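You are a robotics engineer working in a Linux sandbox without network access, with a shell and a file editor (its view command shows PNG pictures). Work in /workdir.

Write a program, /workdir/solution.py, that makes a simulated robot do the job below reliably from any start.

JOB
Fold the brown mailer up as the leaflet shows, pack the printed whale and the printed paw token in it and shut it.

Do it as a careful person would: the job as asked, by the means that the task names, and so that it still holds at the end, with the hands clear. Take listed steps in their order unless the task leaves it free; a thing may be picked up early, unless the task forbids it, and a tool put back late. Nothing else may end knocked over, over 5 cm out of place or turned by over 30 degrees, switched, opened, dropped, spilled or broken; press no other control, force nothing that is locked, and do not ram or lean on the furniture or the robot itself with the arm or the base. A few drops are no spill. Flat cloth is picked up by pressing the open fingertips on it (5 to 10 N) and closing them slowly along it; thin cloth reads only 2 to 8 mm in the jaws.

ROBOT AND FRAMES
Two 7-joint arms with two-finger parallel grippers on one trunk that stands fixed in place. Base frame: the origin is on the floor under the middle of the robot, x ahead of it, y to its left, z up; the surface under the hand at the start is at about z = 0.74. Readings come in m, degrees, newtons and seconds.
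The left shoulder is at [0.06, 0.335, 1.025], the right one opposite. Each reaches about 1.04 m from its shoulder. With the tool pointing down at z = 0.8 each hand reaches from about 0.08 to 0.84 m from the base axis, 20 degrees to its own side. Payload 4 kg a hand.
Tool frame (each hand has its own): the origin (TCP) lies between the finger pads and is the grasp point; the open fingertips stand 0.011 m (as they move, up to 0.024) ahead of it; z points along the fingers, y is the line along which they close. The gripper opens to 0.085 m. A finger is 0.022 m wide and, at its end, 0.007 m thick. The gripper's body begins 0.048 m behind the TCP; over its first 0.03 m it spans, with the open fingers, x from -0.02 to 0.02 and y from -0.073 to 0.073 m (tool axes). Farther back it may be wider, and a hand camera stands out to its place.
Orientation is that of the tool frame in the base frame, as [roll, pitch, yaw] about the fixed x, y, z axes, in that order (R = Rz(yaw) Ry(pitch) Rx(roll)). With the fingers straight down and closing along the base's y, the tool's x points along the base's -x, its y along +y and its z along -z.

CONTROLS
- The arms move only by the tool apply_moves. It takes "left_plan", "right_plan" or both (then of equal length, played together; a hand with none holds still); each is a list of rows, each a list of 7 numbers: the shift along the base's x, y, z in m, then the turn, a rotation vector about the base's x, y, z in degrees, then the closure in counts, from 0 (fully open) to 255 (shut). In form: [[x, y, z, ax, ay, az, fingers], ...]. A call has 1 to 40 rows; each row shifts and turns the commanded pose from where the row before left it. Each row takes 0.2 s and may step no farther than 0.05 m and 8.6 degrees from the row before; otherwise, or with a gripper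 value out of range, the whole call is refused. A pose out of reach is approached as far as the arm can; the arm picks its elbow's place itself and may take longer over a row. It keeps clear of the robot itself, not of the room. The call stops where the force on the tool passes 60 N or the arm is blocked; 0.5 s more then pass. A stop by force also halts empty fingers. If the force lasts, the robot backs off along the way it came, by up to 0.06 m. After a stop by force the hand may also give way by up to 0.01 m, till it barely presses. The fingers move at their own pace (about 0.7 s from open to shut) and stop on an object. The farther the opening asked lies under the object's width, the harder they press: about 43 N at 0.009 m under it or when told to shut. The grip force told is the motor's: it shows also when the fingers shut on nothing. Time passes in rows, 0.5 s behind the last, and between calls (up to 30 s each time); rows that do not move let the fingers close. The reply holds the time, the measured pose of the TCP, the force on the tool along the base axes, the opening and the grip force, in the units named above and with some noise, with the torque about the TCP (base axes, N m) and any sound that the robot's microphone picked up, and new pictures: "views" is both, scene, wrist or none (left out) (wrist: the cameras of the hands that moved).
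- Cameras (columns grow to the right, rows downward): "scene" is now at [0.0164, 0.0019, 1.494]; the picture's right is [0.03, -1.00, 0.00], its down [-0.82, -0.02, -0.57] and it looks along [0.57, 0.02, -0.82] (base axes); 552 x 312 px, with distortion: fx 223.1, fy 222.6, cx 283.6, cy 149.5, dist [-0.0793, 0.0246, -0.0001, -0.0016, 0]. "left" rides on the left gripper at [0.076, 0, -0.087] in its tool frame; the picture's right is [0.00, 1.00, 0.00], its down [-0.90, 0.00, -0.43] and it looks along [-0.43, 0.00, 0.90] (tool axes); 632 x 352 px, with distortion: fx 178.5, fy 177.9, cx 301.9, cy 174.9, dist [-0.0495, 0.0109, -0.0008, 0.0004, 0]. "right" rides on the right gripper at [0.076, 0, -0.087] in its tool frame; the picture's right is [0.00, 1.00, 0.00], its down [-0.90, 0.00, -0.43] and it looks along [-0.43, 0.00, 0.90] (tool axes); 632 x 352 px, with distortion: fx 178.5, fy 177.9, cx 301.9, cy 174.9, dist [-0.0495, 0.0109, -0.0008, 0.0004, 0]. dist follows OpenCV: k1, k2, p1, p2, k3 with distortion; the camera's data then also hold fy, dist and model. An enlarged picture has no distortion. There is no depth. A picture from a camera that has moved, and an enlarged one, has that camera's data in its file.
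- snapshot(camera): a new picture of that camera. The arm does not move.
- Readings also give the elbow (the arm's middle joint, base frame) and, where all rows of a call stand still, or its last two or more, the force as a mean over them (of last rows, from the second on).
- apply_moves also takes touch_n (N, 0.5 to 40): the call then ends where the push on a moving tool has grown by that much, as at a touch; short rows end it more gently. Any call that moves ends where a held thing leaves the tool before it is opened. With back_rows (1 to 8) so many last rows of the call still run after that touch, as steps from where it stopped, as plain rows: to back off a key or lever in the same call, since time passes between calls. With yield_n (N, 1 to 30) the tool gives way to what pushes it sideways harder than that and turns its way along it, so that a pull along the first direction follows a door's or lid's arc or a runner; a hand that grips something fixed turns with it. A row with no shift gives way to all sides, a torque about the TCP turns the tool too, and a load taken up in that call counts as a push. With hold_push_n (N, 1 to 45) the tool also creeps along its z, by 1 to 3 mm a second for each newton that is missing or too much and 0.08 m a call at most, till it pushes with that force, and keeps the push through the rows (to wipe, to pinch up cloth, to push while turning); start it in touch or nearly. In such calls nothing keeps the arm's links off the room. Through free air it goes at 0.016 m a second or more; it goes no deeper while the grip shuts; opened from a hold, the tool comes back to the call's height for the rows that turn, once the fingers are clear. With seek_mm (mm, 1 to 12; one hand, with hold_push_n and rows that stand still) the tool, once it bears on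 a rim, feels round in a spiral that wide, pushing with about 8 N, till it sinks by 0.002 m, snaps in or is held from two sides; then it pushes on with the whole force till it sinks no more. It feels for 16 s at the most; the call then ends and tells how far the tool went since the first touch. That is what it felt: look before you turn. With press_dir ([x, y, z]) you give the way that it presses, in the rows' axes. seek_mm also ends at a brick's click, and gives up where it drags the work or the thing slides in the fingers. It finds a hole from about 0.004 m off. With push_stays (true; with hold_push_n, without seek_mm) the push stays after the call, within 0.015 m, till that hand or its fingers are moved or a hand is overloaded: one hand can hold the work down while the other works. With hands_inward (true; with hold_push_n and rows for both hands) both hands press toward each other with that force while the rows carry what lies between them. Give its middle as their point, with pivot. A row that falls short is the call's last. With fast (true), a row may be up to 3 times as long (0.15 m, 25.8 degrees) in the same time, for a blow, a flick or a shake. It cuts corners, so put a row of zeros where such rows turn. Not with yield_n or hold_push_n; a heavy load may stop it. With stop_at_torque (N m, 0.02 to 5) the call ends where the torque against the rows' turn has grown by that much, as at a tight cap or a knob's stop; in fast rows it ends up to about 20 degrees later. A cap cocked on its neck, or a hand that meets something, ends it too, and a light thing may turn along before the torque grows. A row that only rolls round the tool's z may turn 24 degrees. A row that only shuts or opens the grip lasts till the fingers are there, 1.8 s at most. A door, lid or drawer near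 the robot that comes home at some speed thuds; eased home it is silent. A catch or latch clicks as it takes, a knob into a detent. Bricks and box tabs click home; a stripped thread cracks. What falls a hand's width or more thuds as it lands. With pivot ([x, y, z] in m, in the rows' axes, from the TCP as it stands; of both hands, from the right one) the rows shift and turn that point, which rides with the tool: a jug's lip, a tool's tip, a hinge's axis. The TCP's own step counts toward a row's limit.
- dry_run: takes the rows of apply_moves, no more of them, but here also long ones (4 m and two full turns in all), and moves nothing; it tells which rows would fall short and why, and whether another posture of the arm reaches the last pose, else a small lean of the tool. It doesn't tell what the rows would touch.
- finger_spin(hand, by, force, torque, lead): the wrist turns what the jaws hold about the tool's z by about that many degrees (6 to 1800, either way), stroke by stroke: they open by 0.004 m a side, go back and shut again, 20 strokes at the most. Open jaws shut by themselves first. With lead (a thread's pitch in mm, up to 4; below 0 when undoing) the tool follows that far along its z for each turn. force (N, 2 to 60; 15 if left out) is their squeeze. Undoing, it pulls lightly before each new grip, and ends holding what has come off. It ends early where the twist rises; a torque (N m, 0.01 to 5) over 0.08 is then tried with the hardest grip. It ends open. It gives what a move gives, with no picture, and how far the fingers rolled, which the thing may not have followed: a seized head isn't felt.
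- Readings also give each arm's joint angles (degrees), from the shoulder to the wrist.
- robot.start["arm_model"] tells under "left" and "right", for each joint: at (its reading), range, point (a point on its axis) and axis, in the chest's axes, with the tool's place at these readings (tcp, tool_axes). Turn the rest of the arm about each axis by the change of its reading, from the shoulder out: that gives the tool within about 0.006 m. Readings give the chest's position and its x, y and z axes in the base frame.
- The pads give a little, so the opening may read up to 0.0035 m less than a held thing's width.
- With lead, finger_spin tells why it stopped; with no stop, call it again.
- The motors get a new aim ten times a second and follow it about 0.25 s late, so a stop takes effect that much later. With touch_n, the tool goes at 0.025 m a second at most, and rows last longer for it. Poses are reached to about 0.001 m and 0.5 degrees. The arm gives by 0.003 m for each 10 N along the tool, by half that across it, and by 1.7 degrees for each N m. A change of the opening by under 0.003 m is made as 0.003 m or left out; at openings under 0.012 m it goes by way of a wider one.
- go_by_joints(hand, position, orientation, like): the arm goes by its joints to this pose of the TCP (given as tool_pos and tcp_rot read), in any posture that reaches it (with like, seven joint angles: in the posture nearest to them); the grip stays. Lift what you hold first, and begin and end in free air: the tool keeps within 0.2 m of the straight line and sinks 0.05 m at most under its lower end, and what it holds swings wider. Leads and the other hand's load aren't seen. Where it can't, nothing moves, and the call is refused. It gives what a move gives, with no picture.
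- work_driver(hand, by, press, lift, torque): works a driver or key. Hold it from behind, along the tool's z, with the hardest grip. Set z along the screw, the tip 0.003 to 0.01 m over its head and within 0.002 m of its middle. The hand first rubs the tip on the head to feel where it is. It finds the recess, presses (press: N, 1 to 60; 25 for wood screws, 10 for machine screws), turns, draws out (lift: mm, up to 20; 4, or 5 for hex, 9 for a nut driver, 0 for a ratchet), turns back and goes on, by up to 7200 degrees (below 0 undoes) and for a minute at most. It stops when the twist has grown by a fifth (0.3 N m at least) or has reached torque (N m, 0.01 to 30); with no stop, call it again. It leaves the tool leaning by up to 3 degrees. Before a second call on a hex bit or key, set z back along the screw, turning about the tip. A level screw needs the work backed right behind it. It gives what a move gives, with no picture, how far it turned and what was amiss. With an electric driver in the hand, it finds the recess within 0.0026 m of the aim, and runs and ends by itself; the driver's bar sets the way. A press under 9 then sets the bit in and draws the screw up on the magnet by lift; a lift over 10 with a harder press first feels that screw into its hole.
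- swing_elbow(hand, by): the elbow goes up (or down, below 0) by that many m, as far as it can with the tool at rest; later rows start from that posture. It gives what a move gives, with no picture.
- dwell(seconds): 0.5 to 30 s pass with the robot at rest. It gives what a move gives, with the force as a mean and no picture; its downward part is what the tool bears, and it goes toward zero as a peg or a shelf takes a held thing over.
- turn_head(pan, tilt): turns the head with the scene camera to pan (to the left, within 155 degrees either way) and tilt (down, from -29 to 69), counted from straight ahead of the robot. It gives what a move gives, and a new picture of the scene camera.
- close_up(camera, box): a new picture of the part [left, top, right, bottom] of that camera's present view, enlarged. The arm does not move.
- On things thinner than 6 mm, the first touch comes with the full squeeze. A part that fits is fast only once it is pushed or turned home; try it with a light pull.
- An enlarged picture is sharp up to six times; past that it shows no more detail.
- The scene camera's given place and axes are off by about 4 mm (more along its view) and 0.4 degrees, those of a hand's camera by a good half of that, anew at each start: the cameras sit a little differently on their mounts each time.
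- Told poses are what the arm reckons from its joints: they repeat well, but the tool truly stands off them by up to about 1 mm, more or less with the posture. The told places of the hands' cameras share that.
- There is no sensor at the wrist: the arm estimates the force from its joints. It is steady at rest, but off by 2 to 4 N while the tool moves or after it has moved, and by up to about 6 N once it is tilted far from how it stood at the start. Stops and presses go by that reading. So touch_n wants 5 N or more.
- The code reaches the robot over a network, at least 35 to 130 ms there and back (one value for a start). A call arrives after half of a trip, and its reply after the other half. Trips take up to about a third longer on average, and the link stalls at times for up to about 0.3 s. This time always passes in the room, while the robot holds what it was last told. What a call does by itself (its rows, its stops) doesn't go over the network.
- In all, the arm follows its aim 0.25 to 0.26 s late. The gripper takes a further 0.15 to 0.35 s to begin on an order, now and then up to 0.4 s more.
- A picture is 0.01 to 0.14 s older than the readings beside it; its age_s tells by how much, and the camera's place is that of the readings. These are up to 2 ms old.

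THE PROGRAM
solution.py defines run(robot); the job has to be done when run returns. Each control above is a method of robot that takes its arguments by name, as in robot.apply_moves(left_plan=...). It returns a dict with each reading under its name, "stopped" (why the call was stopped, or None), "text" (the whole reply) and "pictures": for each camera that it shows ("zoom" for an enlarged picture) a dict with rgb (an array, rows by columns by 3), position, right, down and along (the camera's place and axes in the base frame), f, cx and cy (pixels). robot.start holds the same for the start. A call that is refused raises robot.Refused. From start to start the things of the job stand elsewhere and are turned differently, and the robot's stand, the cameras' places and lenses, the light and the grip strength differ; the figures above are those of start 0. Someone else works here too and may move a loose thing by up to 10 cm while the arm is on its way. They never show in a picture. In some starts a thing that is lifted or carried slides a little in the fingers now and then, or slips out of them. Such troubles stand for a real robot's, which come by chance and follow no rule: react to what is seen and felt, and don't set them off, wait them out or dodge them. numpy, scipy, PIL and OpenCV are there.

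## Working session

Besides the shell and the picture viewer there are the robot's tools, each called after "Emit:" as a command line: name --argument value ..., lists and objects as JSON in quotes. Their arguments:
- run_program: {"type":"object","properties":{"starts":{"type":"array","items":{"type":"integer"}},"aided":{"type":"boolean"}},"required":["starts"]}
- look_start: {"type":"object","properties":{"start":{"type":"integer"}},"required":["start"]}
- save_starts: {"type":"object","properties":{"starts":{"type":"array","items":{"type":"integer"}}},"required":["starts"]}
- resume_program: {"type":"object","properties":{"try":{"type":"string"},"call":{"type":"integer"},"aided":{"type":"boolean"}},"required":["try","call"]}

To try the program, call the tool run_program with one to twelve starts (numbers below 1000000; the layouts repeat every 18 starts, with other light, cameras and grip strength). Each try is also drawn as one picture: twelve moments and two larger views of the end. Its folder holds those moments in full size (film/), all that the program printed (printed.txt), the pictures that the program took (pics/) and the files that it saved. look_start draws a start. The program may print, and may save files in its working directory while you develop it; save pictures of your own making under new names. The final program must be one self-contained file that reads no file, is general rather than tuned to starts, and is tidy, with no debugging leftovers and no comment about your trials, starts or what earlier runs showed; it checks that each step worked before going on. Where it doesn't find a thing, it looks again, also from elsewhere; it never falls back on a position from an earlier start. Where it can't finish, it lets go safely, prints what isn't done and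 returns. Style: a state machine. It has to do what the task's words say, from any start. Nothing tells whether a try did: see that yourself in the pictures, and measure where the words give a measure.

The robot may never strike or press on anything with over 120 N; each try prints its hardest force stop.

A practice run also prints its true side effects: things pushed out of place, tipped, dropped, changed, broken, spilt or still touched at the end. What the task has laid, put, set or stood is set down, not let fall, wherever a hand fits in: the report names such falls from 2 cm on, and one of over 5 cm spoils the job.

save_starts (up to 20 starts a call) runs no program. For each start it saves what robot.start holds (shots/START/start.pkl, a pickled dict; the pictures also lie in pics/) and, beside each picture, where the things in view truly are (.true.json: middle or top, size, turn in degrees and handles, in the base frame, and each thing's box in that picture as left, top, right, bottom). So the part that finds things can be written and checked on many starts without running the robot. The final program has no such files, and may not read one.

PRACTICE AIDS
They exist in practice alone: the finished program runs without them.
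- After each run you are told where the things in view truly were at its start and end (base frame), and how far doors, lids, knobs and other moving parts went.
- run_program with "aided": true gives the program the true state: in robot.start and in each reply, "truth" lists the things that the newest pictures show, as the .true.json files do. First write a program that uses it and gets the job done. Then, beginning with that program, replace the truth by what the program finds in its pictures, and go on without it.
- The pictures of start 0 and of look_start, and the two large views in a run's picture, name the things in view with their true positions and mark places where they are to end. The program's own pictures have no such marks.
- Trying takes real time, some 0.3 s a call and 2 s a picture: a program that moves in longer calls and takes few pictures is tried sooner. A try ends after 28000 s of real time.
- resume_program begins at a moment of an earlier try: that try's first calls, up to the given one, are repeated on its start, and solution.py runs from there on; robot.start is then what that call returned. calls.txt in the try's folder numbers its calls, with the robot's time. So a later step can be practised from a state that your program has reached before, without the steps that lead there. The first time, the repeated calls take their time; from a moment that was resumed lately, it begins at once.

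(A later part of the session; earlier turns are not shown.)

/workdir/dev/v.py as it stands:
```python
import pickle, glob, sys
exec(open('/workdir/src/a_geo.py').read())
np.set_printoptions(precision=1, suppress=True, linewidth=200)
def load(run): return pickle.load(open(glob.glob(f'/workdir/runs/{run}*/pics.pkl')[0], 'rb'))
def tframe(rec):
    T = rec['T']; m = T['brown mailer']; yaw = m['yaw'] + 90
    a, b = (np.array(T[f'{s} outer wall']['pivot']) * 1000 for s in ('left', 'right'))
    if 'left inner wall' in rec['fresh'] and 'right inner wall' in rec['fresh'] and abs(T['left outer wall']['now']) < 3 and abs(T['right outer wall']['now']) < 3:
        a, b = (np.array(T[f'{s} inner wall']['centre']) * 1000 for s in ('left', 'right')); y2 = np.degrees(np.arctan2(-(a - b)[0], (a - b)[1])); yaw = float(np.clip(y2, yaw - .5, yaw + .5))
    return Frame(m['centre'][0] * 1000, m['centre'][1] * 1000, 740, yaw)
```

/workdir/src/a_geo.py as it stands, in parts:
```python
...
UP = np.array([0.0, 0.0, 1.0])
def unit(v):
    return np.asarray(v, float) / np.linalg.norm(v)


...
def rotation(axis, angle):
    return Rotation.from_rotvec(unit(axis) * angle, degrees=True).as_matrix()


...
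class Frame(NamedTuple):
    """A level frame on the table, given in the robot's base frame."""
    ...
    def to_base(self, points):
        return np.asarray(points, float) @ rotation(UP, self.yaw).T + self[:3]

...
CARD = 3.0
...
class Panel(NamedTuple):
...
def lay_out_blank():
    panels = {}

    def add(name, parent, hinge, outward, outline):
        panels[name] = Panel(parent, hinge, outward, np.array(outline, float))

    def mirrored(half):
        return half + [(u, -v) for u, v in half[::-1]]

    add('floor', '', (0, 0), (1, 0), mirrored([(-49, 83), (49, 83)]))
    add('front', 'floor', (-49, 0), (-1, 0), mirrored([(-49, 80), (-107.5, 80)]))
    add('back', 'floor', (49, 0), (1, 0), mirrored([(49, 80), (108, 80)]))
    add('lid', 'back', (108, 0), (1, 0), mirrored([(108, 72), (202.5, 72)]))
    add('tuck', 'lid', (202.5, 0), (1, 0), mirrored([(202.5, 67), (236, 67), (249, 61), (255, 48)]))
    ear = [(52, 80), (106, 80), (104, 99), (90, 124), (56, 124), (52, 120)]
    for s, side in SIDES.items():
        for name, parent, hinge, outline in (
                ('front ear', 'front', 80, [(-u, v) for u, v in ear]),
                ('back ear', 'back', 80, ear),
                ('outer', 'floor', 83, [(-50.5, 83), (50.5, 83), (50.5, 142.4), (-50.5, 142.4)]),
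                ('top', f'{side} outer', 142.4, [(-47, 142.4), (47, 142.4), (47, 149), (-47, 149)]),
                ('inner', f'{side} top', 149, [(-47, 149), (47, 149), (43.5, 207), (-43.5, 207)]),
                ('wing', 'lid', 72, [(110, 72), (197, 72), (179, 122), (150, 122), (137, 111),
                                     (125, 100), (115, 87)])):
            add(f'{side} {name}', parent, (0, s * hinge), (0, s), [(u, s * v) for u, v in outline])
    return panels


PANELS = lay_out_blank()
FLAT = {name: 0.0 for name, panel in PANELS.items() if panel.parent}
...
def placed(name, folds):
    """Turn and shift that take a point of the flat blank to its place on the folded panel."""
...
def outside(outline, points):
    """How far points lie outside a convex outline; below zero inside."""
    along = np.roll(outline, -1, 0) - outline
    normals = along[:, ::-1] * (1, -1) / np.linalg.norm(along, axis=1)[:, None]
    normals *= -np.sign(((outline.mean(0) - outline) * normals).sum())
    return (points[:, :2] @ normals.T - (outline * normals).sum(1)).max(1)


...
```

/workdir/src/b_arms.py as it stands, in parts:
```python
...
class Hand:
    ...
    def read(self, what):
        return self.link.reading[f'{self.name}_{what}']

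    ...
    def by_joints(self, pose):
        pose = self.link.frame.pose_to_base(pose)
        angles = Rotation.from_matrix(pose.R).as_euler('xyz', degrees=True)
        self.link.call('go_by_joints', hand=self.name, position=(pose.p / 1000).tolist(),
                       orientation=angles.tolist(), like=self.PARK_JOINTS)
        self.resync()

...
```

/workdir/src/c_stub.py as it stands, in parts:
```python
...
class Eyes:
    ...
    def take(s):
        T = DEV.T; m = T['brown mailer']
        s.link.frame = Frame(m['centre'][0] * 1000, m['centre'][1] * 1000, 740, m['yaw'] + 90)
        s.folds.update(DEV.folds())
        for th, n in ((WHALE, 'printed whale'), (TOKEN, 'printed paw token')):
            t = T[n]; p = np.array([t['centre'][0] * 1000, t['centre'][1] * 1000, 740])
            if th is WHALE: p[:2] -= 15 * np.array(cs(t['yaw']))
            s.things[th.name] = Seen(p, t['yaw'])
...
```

View /workdir/tmp/a.png

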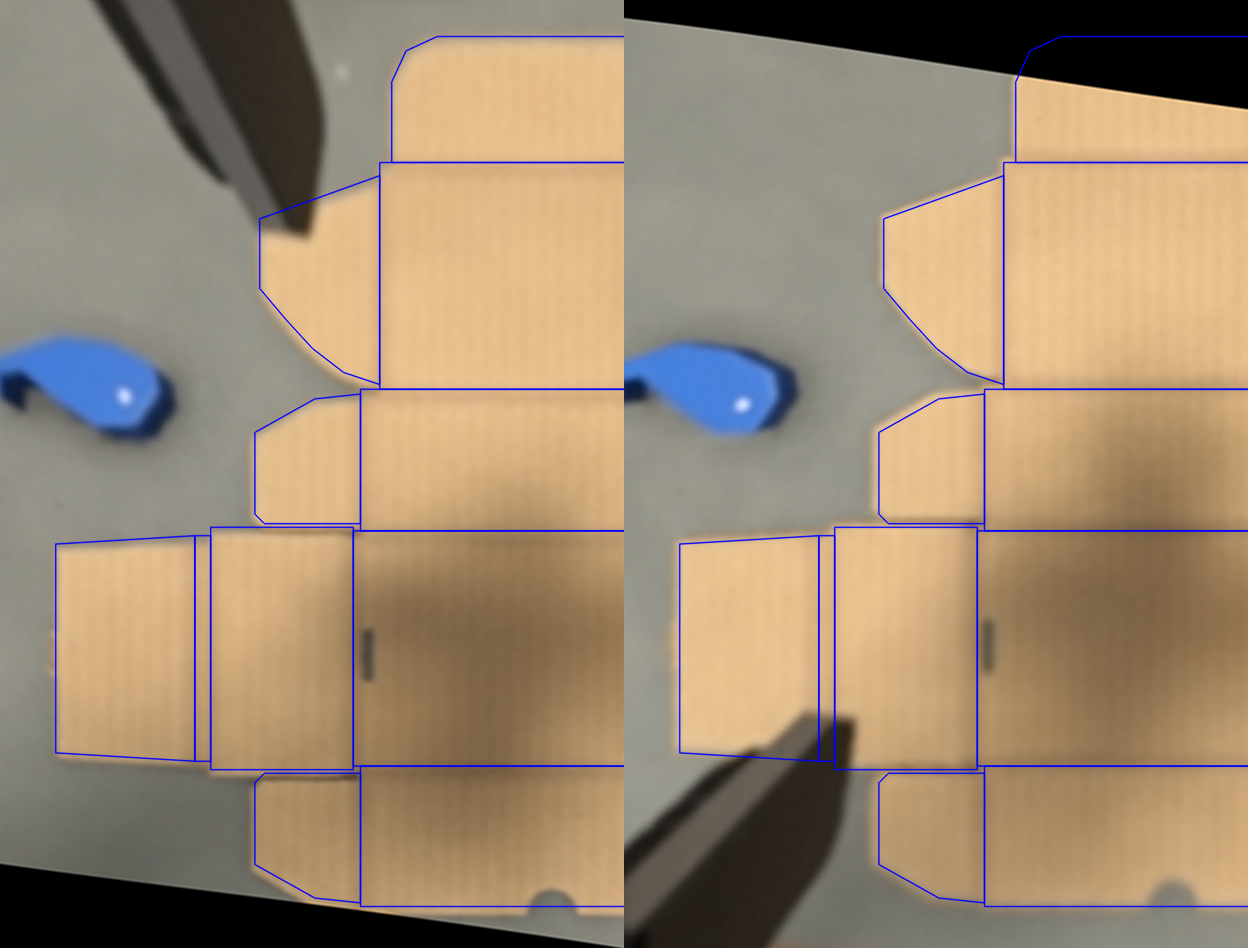

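```bash
cd /workdir/src && cat > c1_view.py <<'E'
# ---------------------------------------------------------------------------------- pictures

class View:
    """A picture and its camera. The mount is the camera's error: a shift and a turn in its axes."""

    def __init__(self, camera, picture, mount):
        self.camera, self.picture = camera, picture
        self.rgb = cv2.GaussianBlur(picture['rgb'].astype(np.float32), (0, 0), 0.7)
        self.focal = np.array([picture['f'], picture.get('fy', picture['f'])])
        self.centre = np.array([picture['cx'], picture['cy']])
        self.set_mount(mount)

    def set_mount(self, mount):
        axes = np.column_stack([self.picture[name] for name in ('right', 'down', 'along')])
        self.origin = np.array(self.picture['position']) * 1000 + axes @ mount[:3]
        self.axes = axes @ Rotation.from_rotvec(mount[3:], degrees=True).as_matrix()

    def project(self, points):
        ahead = (points - self.origin) @ self.axes
        x, y = np.moveaxis(np.clip(ahead[..., :2] / np.maximum(ahead[..., 2:], 1), -3, 3), -1, 0)
        if self.picture.get('dist') is not None:
            k1, k2, p1, p2, k3 = self.picture['dist']
            r2 = x * x + y * y
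            gain = 1 + r2 * (k1 + r2 * (k2 + r2 * k3))
            x, y = (x * gain + 2 * p1 * x * y + p2 * (r2 + 2 * x * x),
                    y * gain + 2 * p2 * x * y + p1 * (r2 + 2 * y * y))
        return np.stack([x, y], -1) * self.focal + self.centre

    def colours(self, pixels):
        """The colours at a two-dimensional array of places; black outside the picture."""
        return cv2.remap(self.rgb, pixels.astype(np.float32), None, cv2.INTER_LINEAR)

    def within(self, pixels, margin):
        size = np.array(self.rgb.shape[1::-1])
        return ((pixels > margin) & (pixels < size - 1 - margin)).all(-1)

    def balance(self, points):
        """Scales the colours so that the table, on which most of these points lie, is grey."""
        pixels = self.project(points)
        colours = self.colours(pixels[None])[0][self.within(pixels, 2)]
        colours = colours[colours.sum(1) > 0.7 * np.median(colours.sum(1))]
        tint = warmth(colours)
        crowd = (np.abs(tint[:, None] - tint) < 0.015).sum(1) * (np.abs(tint) < 0.12)
        grey = np.median(colours[np.abs(tint - tint[crowd.argmax()]) < 0.015], 0)
        self.rgb *= 120 / grey


def warmth(rgb):
    """Red against blue, whatever the brightness: about 0.2 on card and 0 on the table."""
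    return (rgb[..., 0] - rgb[..., 2]) / (rgb.sum(-1) + 20)


def table_grid(frame, u_span, v_span, step):
    u, v = np.meshgrid(np.arange(*u_span, step), np.arange(*v_span, step), indexing='ij')
    return frame.to_base(np.stack([u, v, 0 * u], -1))


class Outline:
    """Points along the edges of all panels, and which of them a camera sees."""

    def __init__(self):
        self.names = list(PANELS)
        rows = []
        for index, (name, panel) in enumerate(PANELS.items()):
            kin = [other for key, other in PANELS.items() if key == panel.parent or other.parent == name]
            for start, end in zip(panel.outline, np.roll(panel.outline, -1, 0)):
                along = unit(end - start)
                out = along[::-1] * (1, -1)
                out *= np.sign(out @ (start - panel.outline.mean(0)))
                count = int(np.linalg.norm(end - start) / 6)
                for point in np.linspace(start, end, 2 * count + 1)[1::2]:
                    cut = all(outside(other.outline, point[None] + out)[0] > 0 for other in kin)
                    rows += [(index, cut, face, *point, CARD / 2 * (1 + face), *along, 0, *out, 0)
                             for face in (-1, 1)]
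        rows = np.array(rows)
        self.panel, self.cut, self.face = rows[:, 0].astype(int), rows[:, 1] > 0, rows[:, 2:3]
        self.points, self.along, self.out = rows[:, 3:6], rows[:, 6:9], rows[:, 9:12]

    def axes(self, frame, folds):
        """Each panel's axes and origin in the base frame."""
        R, t = (np.array(part) for part in zip(*(placed(name, folds) for name in self.names)))
        return rotation(UP, frame.yaw) @ R, frame.to_base(t)

    def located(self, frame, folds, chosen):
        R, t = self.axes(frame, folds)
        panel = self.panel[chosen]
        return np.einsum('nij,nj->ni', R[panel], self.points[chosen]) + t[panel]

    def hits(self, axes, origin, points):
        """How far beyond each point the ray from the origin first meets card."""
        rays = points - origin
        first = np.full(len(points), np.inf)
        for panel, R, t in zip(PANELS.values(), *axes):
            start, way = (origin - t) @ R, rays @ R
            share = (CARD / 2 - start[2]) / (way[:, 2] + 1e-9)
            inside = outside(panel.outline, start + share[:, None] * way) < 0
            first = np.where(inside, np.minimum(first, share), first)
        return (first - 1) * np.linalg.norm(rays, axis=1)

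    def seen(self, view, frame, folds):
        """The contour points in view: indices, pixels, outward normals, and which have no card behind."""
        R, t = axes = self.axes(frame, folds)
        points, along, out = (np.einsum('nij,nj->ni', R[self.panel], part)
                              for part in (self.points, self.along, self.out))
        points += t[self.panel]
        face, rays = R[self.panel, :, 2] * self.face, points - view.origin
        chosen = np.flatnonzero(((face * rays).sum(1) < 0) != ((out * rays).sum(1) < 0))
        points, along = points[chosen], along[chosen]
        across = np.cross(along, rays[chosen])
        across *= (np.sign((across * (face + out)[chosen]).sum(1)) / np.linalg.norm(across, axis=1))[:, None]
        pixels = view.project(points)
        tangents = view.project(points + along) - pixels
        normals = tangents[:, ::-1] * (1, -1) / np.linalg.norm(tangents, axis=1)[:, None]
        normals *= np.sign((normals * (view.project(points + across) - pixels)).sum(1))[:, None]
        gap = self.hits(axes, view.origin, points + 0.5 * across)
        free = np.isinf(gap) & np.isinf(self.hits(axes, view.origin, points + 4 * across))
        keep = (free | (self.cut[chosen] & (gap > 8) & np.isfinite(gap))) & view.within(pixels, 4)
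        return chosen[keep], pixels[keep], normals[keep], free[keep]

    def shadow(self, view, frame, folds, grid):
        """Where on a grid on the table the mailer hides the table from the camera."""
        met = self.hits(self.axes(frame, folds), view.origin, grid.reshape(-1, 3))
        return np.isfinite(met).reshape(grid.shape[:2])


OUTLINE = Outline()


def edge_strength(view, pixels, normals, free, reach):
    """How well the picture shows a card's edge, at half-pixel steps across each contour point."""
    steps = np.arange(-reach - 1, reach + 1.1, 0.5)
    colours = view.colours(pixels[:, None] + normals[:, None] * steps[:, None])
    inner, outer = colours[:, :-4], colours[:, 4:]
    level = colours.mean((1, 2))[:, None] + 15
    change = (inner - outer) / level[..., None]
    strength = np.where(free[:, None], change[..., 0] - change[..., 2], np.abs(change.mean(-1)))
    return steps[2:-2], strength * (warmth(inner) > 0.04) * (outer.mean(-1) > 0.3 * inner.mean(-1))


def match_edges(view, frame, folds, reach):
    """For the contour points that show: their indices, the edges found, normals and weights."""
    chosen, pixels, normals, free = OUTLINE.seen(view, frame, folds)
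    if not len(chosen):
        return chosen, pixels, normals, np.zeros(0)
    steps, strength = edge_strength(view, pixels, normals, free, reach)
    best = (strength * (1 - 0.4 * (steps / reach) ** 2)).argmax(1).clip(1, len(steps) - 2)
    before, peak, after = (strength[np.arange(len(best)), best + k] for k in (-1, 0, 1))
    fine = np.clip(0.5 * (before - after) / np.minimum(before - 2 * peak + after, -1e-6), -1, 1)
    found = pixels + normals * (steps[best] + 0.5 * fine)[:, None]
    good = (peak > 0.06) & (np.abs(steps[best]) < reach - 0.6)
    return chosen[good], found[good], normals[good], np.where(free, 1, 0.35)[good]


def edge_errors(views, matches, frame, folds):
    """Each matched point's distance from its edge, softened so that stray matches weigh little."""
    errors = np.concatenate([
        ((view.project(OUTLINE.located(frame, folds, chosen)) - found) * normals).sum(1) * weights
        for view, (chosen, found, normals, weights) in zip(views, matches)])
    return np.sign(errors) * np.sqrt(np.log1p((errors / 0.8) ** 2))


def search_mailer(view, frame, folds, span, yaws):
    """The frame within the span at which the mailer best covers the card-coloured patch."""
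    step, half = 5, 340
    level = Frame(*frame[:3])
    grid = table_grid(level, (-half - span, half + span + 1), (-half - span, half + span + 1), step)
    colours = view.colours(view.project(grid))
    card = np.clip((warmth(colours) - 0.07) / 0.04, -1, 1) * (colours.mean(-1) > 35)
    middle = grid[span // step:-(span // step), span // step:-(span // step)]
    best = (-np.inf, frame)
    for yaw in yaws:
        shape = OUTLINE.shadow(view, level._replace(yaw=yaw), folds, middle).astype(np.float32)
        rim = cv2.dilate(shape, np.ones((7, 7), np.uint8)) - shape
        pattern = shape / shape.sum() - rim / rim.sum()
        _, score, _, (j, i) = cv2.minMaxLoc(cv2.matchTemplate(card.astype(np.float32), pattern, cv2.TM_CCORR))
        best = max(best, (score / 2, Frame(frame.x + i * step - span, frame.y + j * step - span, frame.z, yaw)))
    return best


def calibrate(views, frame):
    """Fits the flat blank's place and each camera's mount to all the views at once."""
    cameras = sorted({view.camera for view in views})
    spread = np.concatenate([[1e3, 1e3, 1, 1e3]] + [
        np.array([3, 3, 5, 0.35, 0.35, 0.35]) * (1 if camera == 'scene' else 0.6) for camera in cameras])
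    guess = values = np.concatenate([frame, np.zeros(6 * len(cameras))])

    def settle(values):
        mounts = dict(zip(cameras, values[4:].reshape(-1, 6)))
        for view in views:
            view.set_mount(mounts[view.camera])
        return Frame(*values[:4]), mounts

    for reach in (14, 8, 4, 3):
        frame, _ = settle(values)
        matches = [match_edges(view, frame, FLAT, reach) for view in views]
        soften = min(1, 3 / reach)
        matches = [(*match[:3], match[3] * soften) for match in matches]
        values = least_squares(lambda x: np.concatenate([
            0.4 * edge_errors(views, matches, settle(x)[0], FLAT), (x - guess) / spread]),
            values, x_scale=np.minimum(spread, 1), max_nfev=12).x
    return settle(values)


E
cd /workdir; cat > tmp/v1.py <<'E'
exec(open('/workdir/dev/v.py').read()); exec(open('/workdir/src/c1_view.py').read()); import time
res={}
for run in ('042_start8','042_start12','042_start9','042_start13','042_start2'):
    R=load(run); t0=time.time(); tf=tframe(R[-1])
    V=[View(str(r['cam']),r['pic'],np.zeros(6)) for r in R]
    for v in V: v.balance(table_grid(Frame(560,0,740),(-150,200),(-420,420),15).reshape(-1,3))
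    sc,f=search_mailer(V[1],Frame(520,0,740),FLAT,250,range(-45,46,4)); t1=time.time()
    g,m=calibrate(V[2:],f)
    print(run,f'{sc:.2f}',np.array(f)-tf,'cal',(np.array(g)-tf).round(2).tolist(),f'{t1-t0:.1f}s {time.time()-t1:.1f}s')
    for k in m: print('   ',k,m[k].round(2).tolist())
    out=[]
    for v in V[2:]:
        c,found,n,w=match_edges(v,g,FLAT,3); P=OUTLINE.located(g,FLAT,c); e=((found-v.project(P))*n).sum(1)
        out.append(f'{len(c)}/{len(OUTLINE.seen(v,g,FLAT)[0])} {np.median(e):.2f}±{1.48*np.median(np.abs(e-np.median(e))):.2f}')
        mm=np.abs(((v.project(P+OUTLINE.out[c]@rotation(UP,g.yaw).T)-v.project(P))*n).sum(1))
        for i,x in zip(c,e/mm):
            nm=OUTLINE.names[OUTLINE.panel[i]]; o=OUTLINE.out[i].copy()
            o[1]=abs(o[1]); res.setdefault((nm.replace('left ','').replace('right ',''),tuple(o[:2].round(2).tolist())),[[],[]])[int(OUTLINE.face[i,0]>0)].append(x)
    print('   ',' | '.join(out))
for k,(a,b) in sorted(res.items()): print(k,len(a),np.round(np.median(a),2) if a else '',len(b),np.round(np.median(b),2) if b else '')
E
python3 tmp/v1.py
```

```text
042_start8 0.65 [1.  3.  0.  1.4] cal [-0.62, 0.53, 0.29, 0.2] 0.5s 2.2s
    -1 [-0.03, 0.83, 1.43, -0.1, -0.22, -0.03]
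    1 [0.15, 1.48, 3.21, -0.04, -0.06, 0.03]
    scene [1.34, 0.33, -2.44, -0.08, 0.27, 0.13]
    106/211 -0.01±0.48 | 104/214 0.02±0.51 | 111/212 0.05±0.42 | 126/213 -0.01±0.45 | 227/233 0.04±0.60 | 229/232 0.05±0.42 | 232/234 0.02±0.45
042_start12 0.83 [-5.  -2.   0.  -1.3] cal [-1.01, -0.86, 0.61, 0.07] 0.5s 2.8s
    -1 [0.91, 2.08, -4.27, 0.07, 0.52, 0.05]
    1 [-1.25, -1.07, -5.43, -0.08, 0.01, -0.12]
    scene [-0.37, -0.75, 0.18, 0.13, -0.05, 0.38]
    223/226 0.16±0.61 | 194/209 0.04±0.57 | 223/227 -0.07±0.64 | 193/208 0.08±0.58 | 231/236 0.01±0.58 | 234/236 -0.00±0.51 | 235/237 -0.21±0.38
042_start9 0.86 [ 4.   4.   0.  -0.7] cal [0.35, -0.64, -0.21, 0.04] 0.5s 2.5s
    -1 [-0.41, 1.92, -0.89, 0.08, 0.38, 0.09]
    1 [0.14, -2.25, 2.19, 0.12, 0.32, 0.01]
    scene [1.37, 1.07, -0.32, -0.12, 0.26, -0.09]
    210/220 0.10±0.79 | 196/213 0.02±0.55 | 209/219 -0.10±0.63 | 192/212 -0.05±0.96 | 233/235 0.04±0.57 | 231/233 0.15±0.43 | 226/233 -0.07±0.47
042_start13 0.83 [ 3.  -7.   0.  -0.9] cal [-0.26, -0.11, -0.11, -0.08] 0.5s 2.4s
    -1 [1.36, 1.24, 1.3, -0.11, 0.03, -0.18]
    1 [0.68, 1.4, 2.34, -0.0, -0.01, 0.03]
    scene [-1.22, -0.81, 6.96, -0.12, -0.25, -0.11]
    218/222 -0.03±0.58 | 190/206 0.01±0.77 | 218/223 0.18±0.48 | 192/207 -0.08±0.78 | 232/236 0.11±0.60 | 233/236 0.05±0.46 | 231/236 0.14±0.39
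042_start2 0.73 [7.  4.  0.  0.2] cal [-0.86, -0.71, 0.55, 0.13] 0.5s 2.3s
    -1 [1.22, 3.09, -4.64, -0.07, 0.06, -0.03]
    1 [1.11, -0.83, -1.08, -0.02, 0.03, -0.04]
    scene [1.12, 0.47, 2.31, -0.15, 0.23, 0.03]
    209/221 0.14±0.48 | 187/209 0.12±0.51 | 210/223 -0.05±0.60 | 183/208 -0.08±0.72 | 210/236 0.03±0.69 | 211/236 -0.11±0.40 | 205/236 -0.12±0.40
('back', (-0.0, 1.0)) 5 0.13 18 0.31
('back', (1.0, 0.0)) 0  3 -1.47
('back ear', (-0.0, 1.0)) 65 0.29 264 0.7
('back ear', (0.87, 0.49)) 20 0.59 246 0.77
('back ear', (0.99, 0.1)) 68 0.64 134 0.32
('front', (-1.0, 0.0)) 145 0.31 484 0.26
('front', (0.0, 1.0)) 2 -0.93 8 1.18
('front ear', (-0.99, 0.1)) 39 0.26 112 0.22
('front ear', (-0.87, 0.49)) 56 0.54 142 0.47
('front ear', (0.0, 1.0)) 60 0.24 240 0.74
('inner', (-1.0, 0.06)) 162 -0.81 376 -0.53
('inner', (0.0, 1.0)) 166 -0.83 731 -0.72
('inner', (1.0, 0.06)) 252 -0.48 351 -0.38
('lid', (-0.0, 1.0)) 20 0.56 55 0.66
('lid', (1.0, 0.0)) 0  62 0.41
('outer', (-1.0, 0.0)) 52 -0.38 145 -0.29
('outer', (-0.0, 1.0)) 13 1.15 73 0.4
('outer', (1.0, 0.0)) 78 -0.3 123 -0.07
('top', (-1.0, 0.0)) 18 -1.07 44 -0.66
('top', (1.0, 0.0)) 29 0.33 40 -0.71
('tuck', (-0.0, 1.0)) 75 0.09 223 0.22
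('tuck', (0.42, 0.91)) 20 0.25 87 0.5
('tuck', (0.91, 0.42)) 4 1.24 97 0.4
('tuck', (1.0, 0.0)) 0  409 0.24
('wing', (-0.95, 0.32)) 44 -0.36 28 0.2
('wing', (-0.79, 0.61)) 77 0.52 56 0.89
('wing', (-0.68, 0.74)) 72 0.73 60 0.93
('wing', (-0.65, 0.76)) 70 0.11 62 0.13
('wing', (-0.0, 1.0)) 52 -0.61 212 -0.21
('wing', (0.94, 0.34)) 16 0.04 529 -0.58
```

```bash
cd /workdir; python3 - <<'E'
s=open('src/a_geo.py').read()
s=s.replace("mirrored([(-49, 80), (-107.5, 80)])","mirrored([(-49, 80), (-107.8, 80)])")
s=s.replace("mirrored([(202.5, 67), (236, 67), (249, 61), (255, 48)])","mirrored([(202.5, 67), (236, 67), (249.3, 61.3), (255.2, 48)])")
s=s.replace("ear = [(52, 80), (106, 80), (104, 99), (90, 124), (56, 124), (52, 120)]","ear = [(52, 80), (106, 80), (104.6, 99), (90.4, 124.6), (56, 124.6), (52, 120)]")
s=s.replace("[(-50.5, 83), (50.5, 83), (50.5, 142.4), (-50.5, 142.4)]","[(-50.3, 83), (50.3, 83), (50.3, 142.4), (-50.3, 142.4)]")
s=s.replace("[(-47, 142.4), (47, 142.4), (47, 149), (-47, 149)]","[(-46.4, 142.4), (46.4, 142.4), (46.4, 149), (-46.4, 149)]")
s=s.replace("[(-47, 149), (47, 149), (43.5, 207), (-43.5, 207)]","[(-46.4, 149), (46.4, 149), (43, 206.3), (-43, 206.3)]")
s=s.replace("[(110, 72), (197, 72), (179, 122), (150, 122), (137, 111),\n                                     (125, 100), (115, 87)]","[(110, 72), (196.5, 72), (178.5, 121.7), (149.5, 121.7),\n                                     (124.3, 100.5), (114.8, 87)]")
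open('src/a_geo.py','w').write(s)
E
cat > tmp/v2.py <<'E'
exec(open('/workdir/dev/v.py').read()); exec(open('/workdir/src/c1_view.py').read()); import time
rows=[]
for run in ('042_start8','042_start12','042_start9','042_start13','042_start2'):
    R=load(run); tf=tframe(R[-1])
    V=[View(str(r['cam']),r['pic'],np.zeros(6)) for r in R]
    for v in V: v.balance(table_grid(Frame(560,0,740),(-150,200),(-420,420),15).reshape(-1,3))
    sc,f=search_mailer(V[1],Frame(520,0,740),FLAT,250,range(-45,46,4))
    g,m=calibrate(V[2:],f); V[1].set_mount(m['scene']); print(run,(np.array(g)-tf).round(2).tolist())
    G=table_grid(Frame(*g[:3]),(-200,-120),(-250,250),0.5)[::-1,::-2]
    rows.append(np.hstack([V[k].colours(V[k].project(G)) for k in (1,7,8)]))
    if run.endswith('8'): ex=np.hstack([cv2.resize(V[k].picture['rgb'],(500,280)) for k in (1,2,7)])
cv2.imwrite('/workdir/tmp/a.png',np.vstack(rows+[ex]).clip(0,255).astype(np.uint8)[:,:,::-1])
E
python3 tmp/v2.py
```

```text
042_start8 [-0.53, 0.54, 0.13, 0.21]
042_start12 [-0.92, -0.85, 0.61, 0.06]
042_start9 [0.41, -0.48, -0.3, 0.01]
042_start13 [-0.09, -0.17, -0.19, -0.05]
042_start2 [-0.76, -0.77, 0.53, 0.14]
```

View /workdir/tmp/a.png

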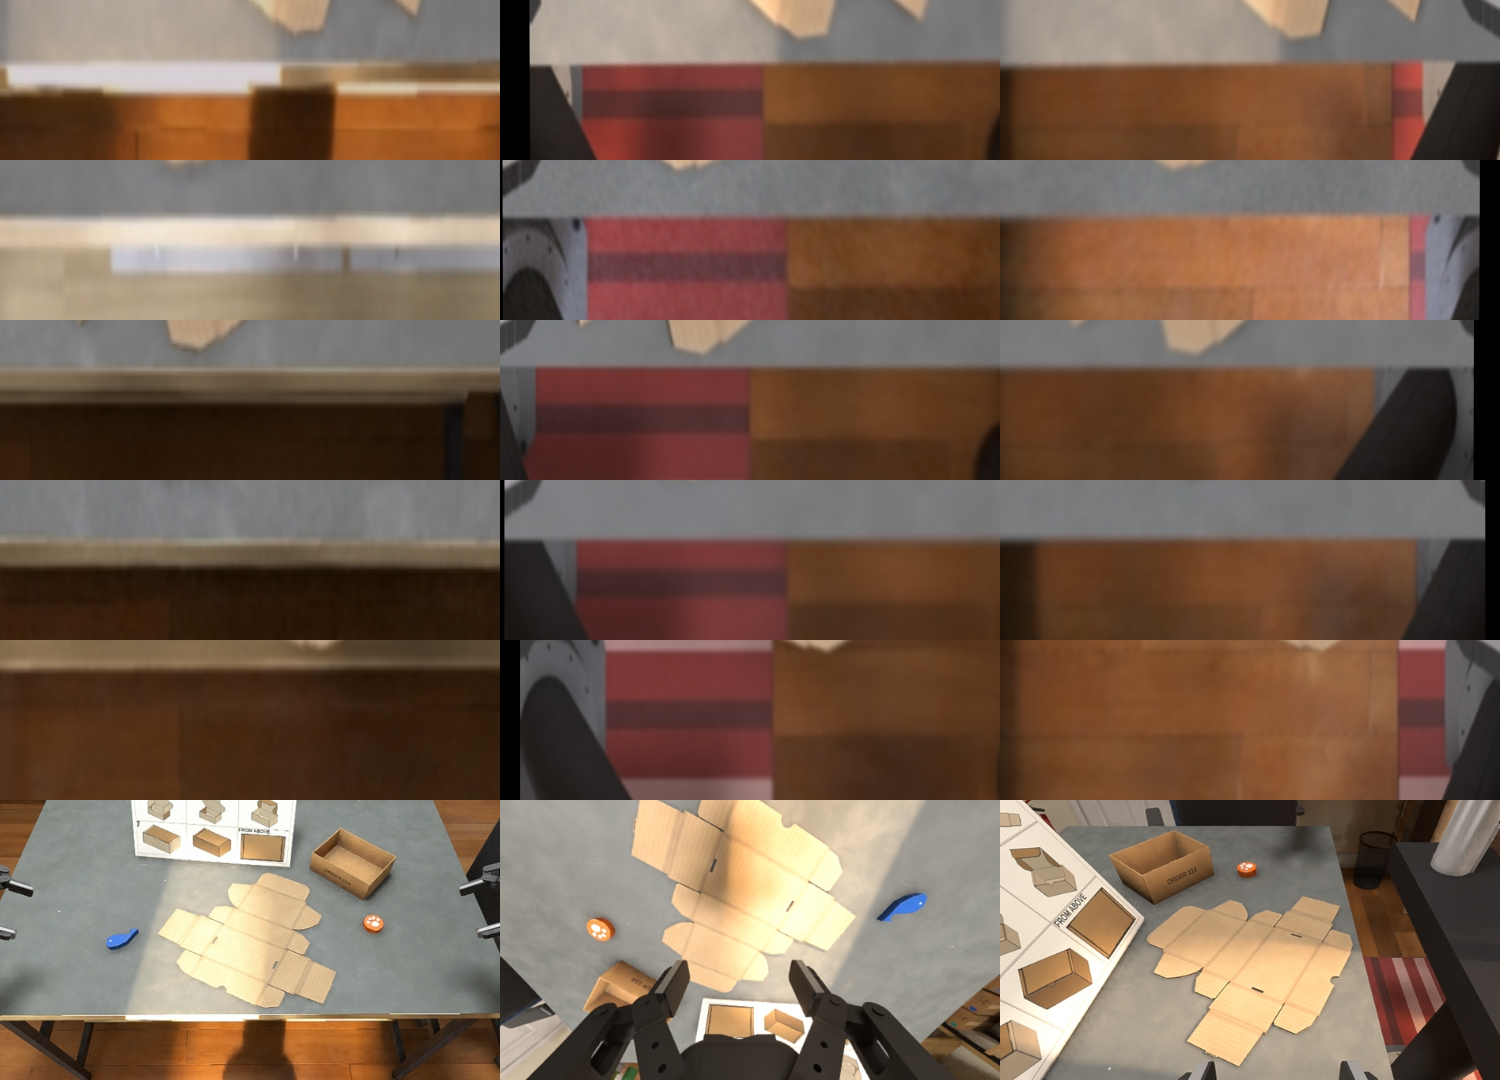

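```bash
cd /workdir; cat > tmp/v3.py <<'E'
exec(open('/workdir/dev/v.py').read()); exec(open('/workdir/src/c1_view.py').read()); import json
tiles=[]
for s in range(18):
    p=pickle.load(open(f'/workdir/shots/{s}/start.pkl','rb'))['pictures']; row=[]
    for cam in ('scene','right'):
        T={t['name']:t for t in json.load(open(f'/workdir/shots/{s}/pics/000_{cam}.true.json'))['things']}
        v=View(cam,p[cam],np.zeros(6)); v.balance(table_grid(Frame(560,0,740),(-150,200),(-420,420),15).reshape(-1,3))
        if 'printed paw token' not in T: row.append(np.zeros((80,80,3))); continue
        c=np.array(T['printed paw token']['centre'])*1000
        row.append(v.colours(v.project(table_grid(Frame(*c),(-40,40),(-40,40),1)[::-1,::-1])))
    tiles.append(np.vstack(row))
A=[]
for run in ('042_start8','042_start12','042_start9','042_start13','042_start2'):
    R=load(run); c=np.array(R[0]['T']['printed paw token']['centre'])*1000; row=[]
    for k in (1,4,7):
        v=View('',R[k]['pic'],np.zeros(6)); v.balance(table_grid(Frame(560,0,740),(-150,200),(-420,420),15).reshape(-1,3))
        im=v.colours(v.project(table_grid(Frame(*c),(-50,238),(-48,48),1)[::-1,::-1])); row.append(im)
    im=np.hstack(row); o=(im[...,0]-im[...,1])/(im[...,0]+im[...,1]+20)
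    A.append(np.vstack([im,np.repeat((o*600)[...,None],3,-1)]))
cv2.imwrite('/workdir/tmp/a.png',np.vstack([np.hstack(tiles),np.hstack(A)]).clip(0,255).astype(np.uint8)[:,:,::-1])
E
python3 tmp/v3.py
```

```text
(no output)
```

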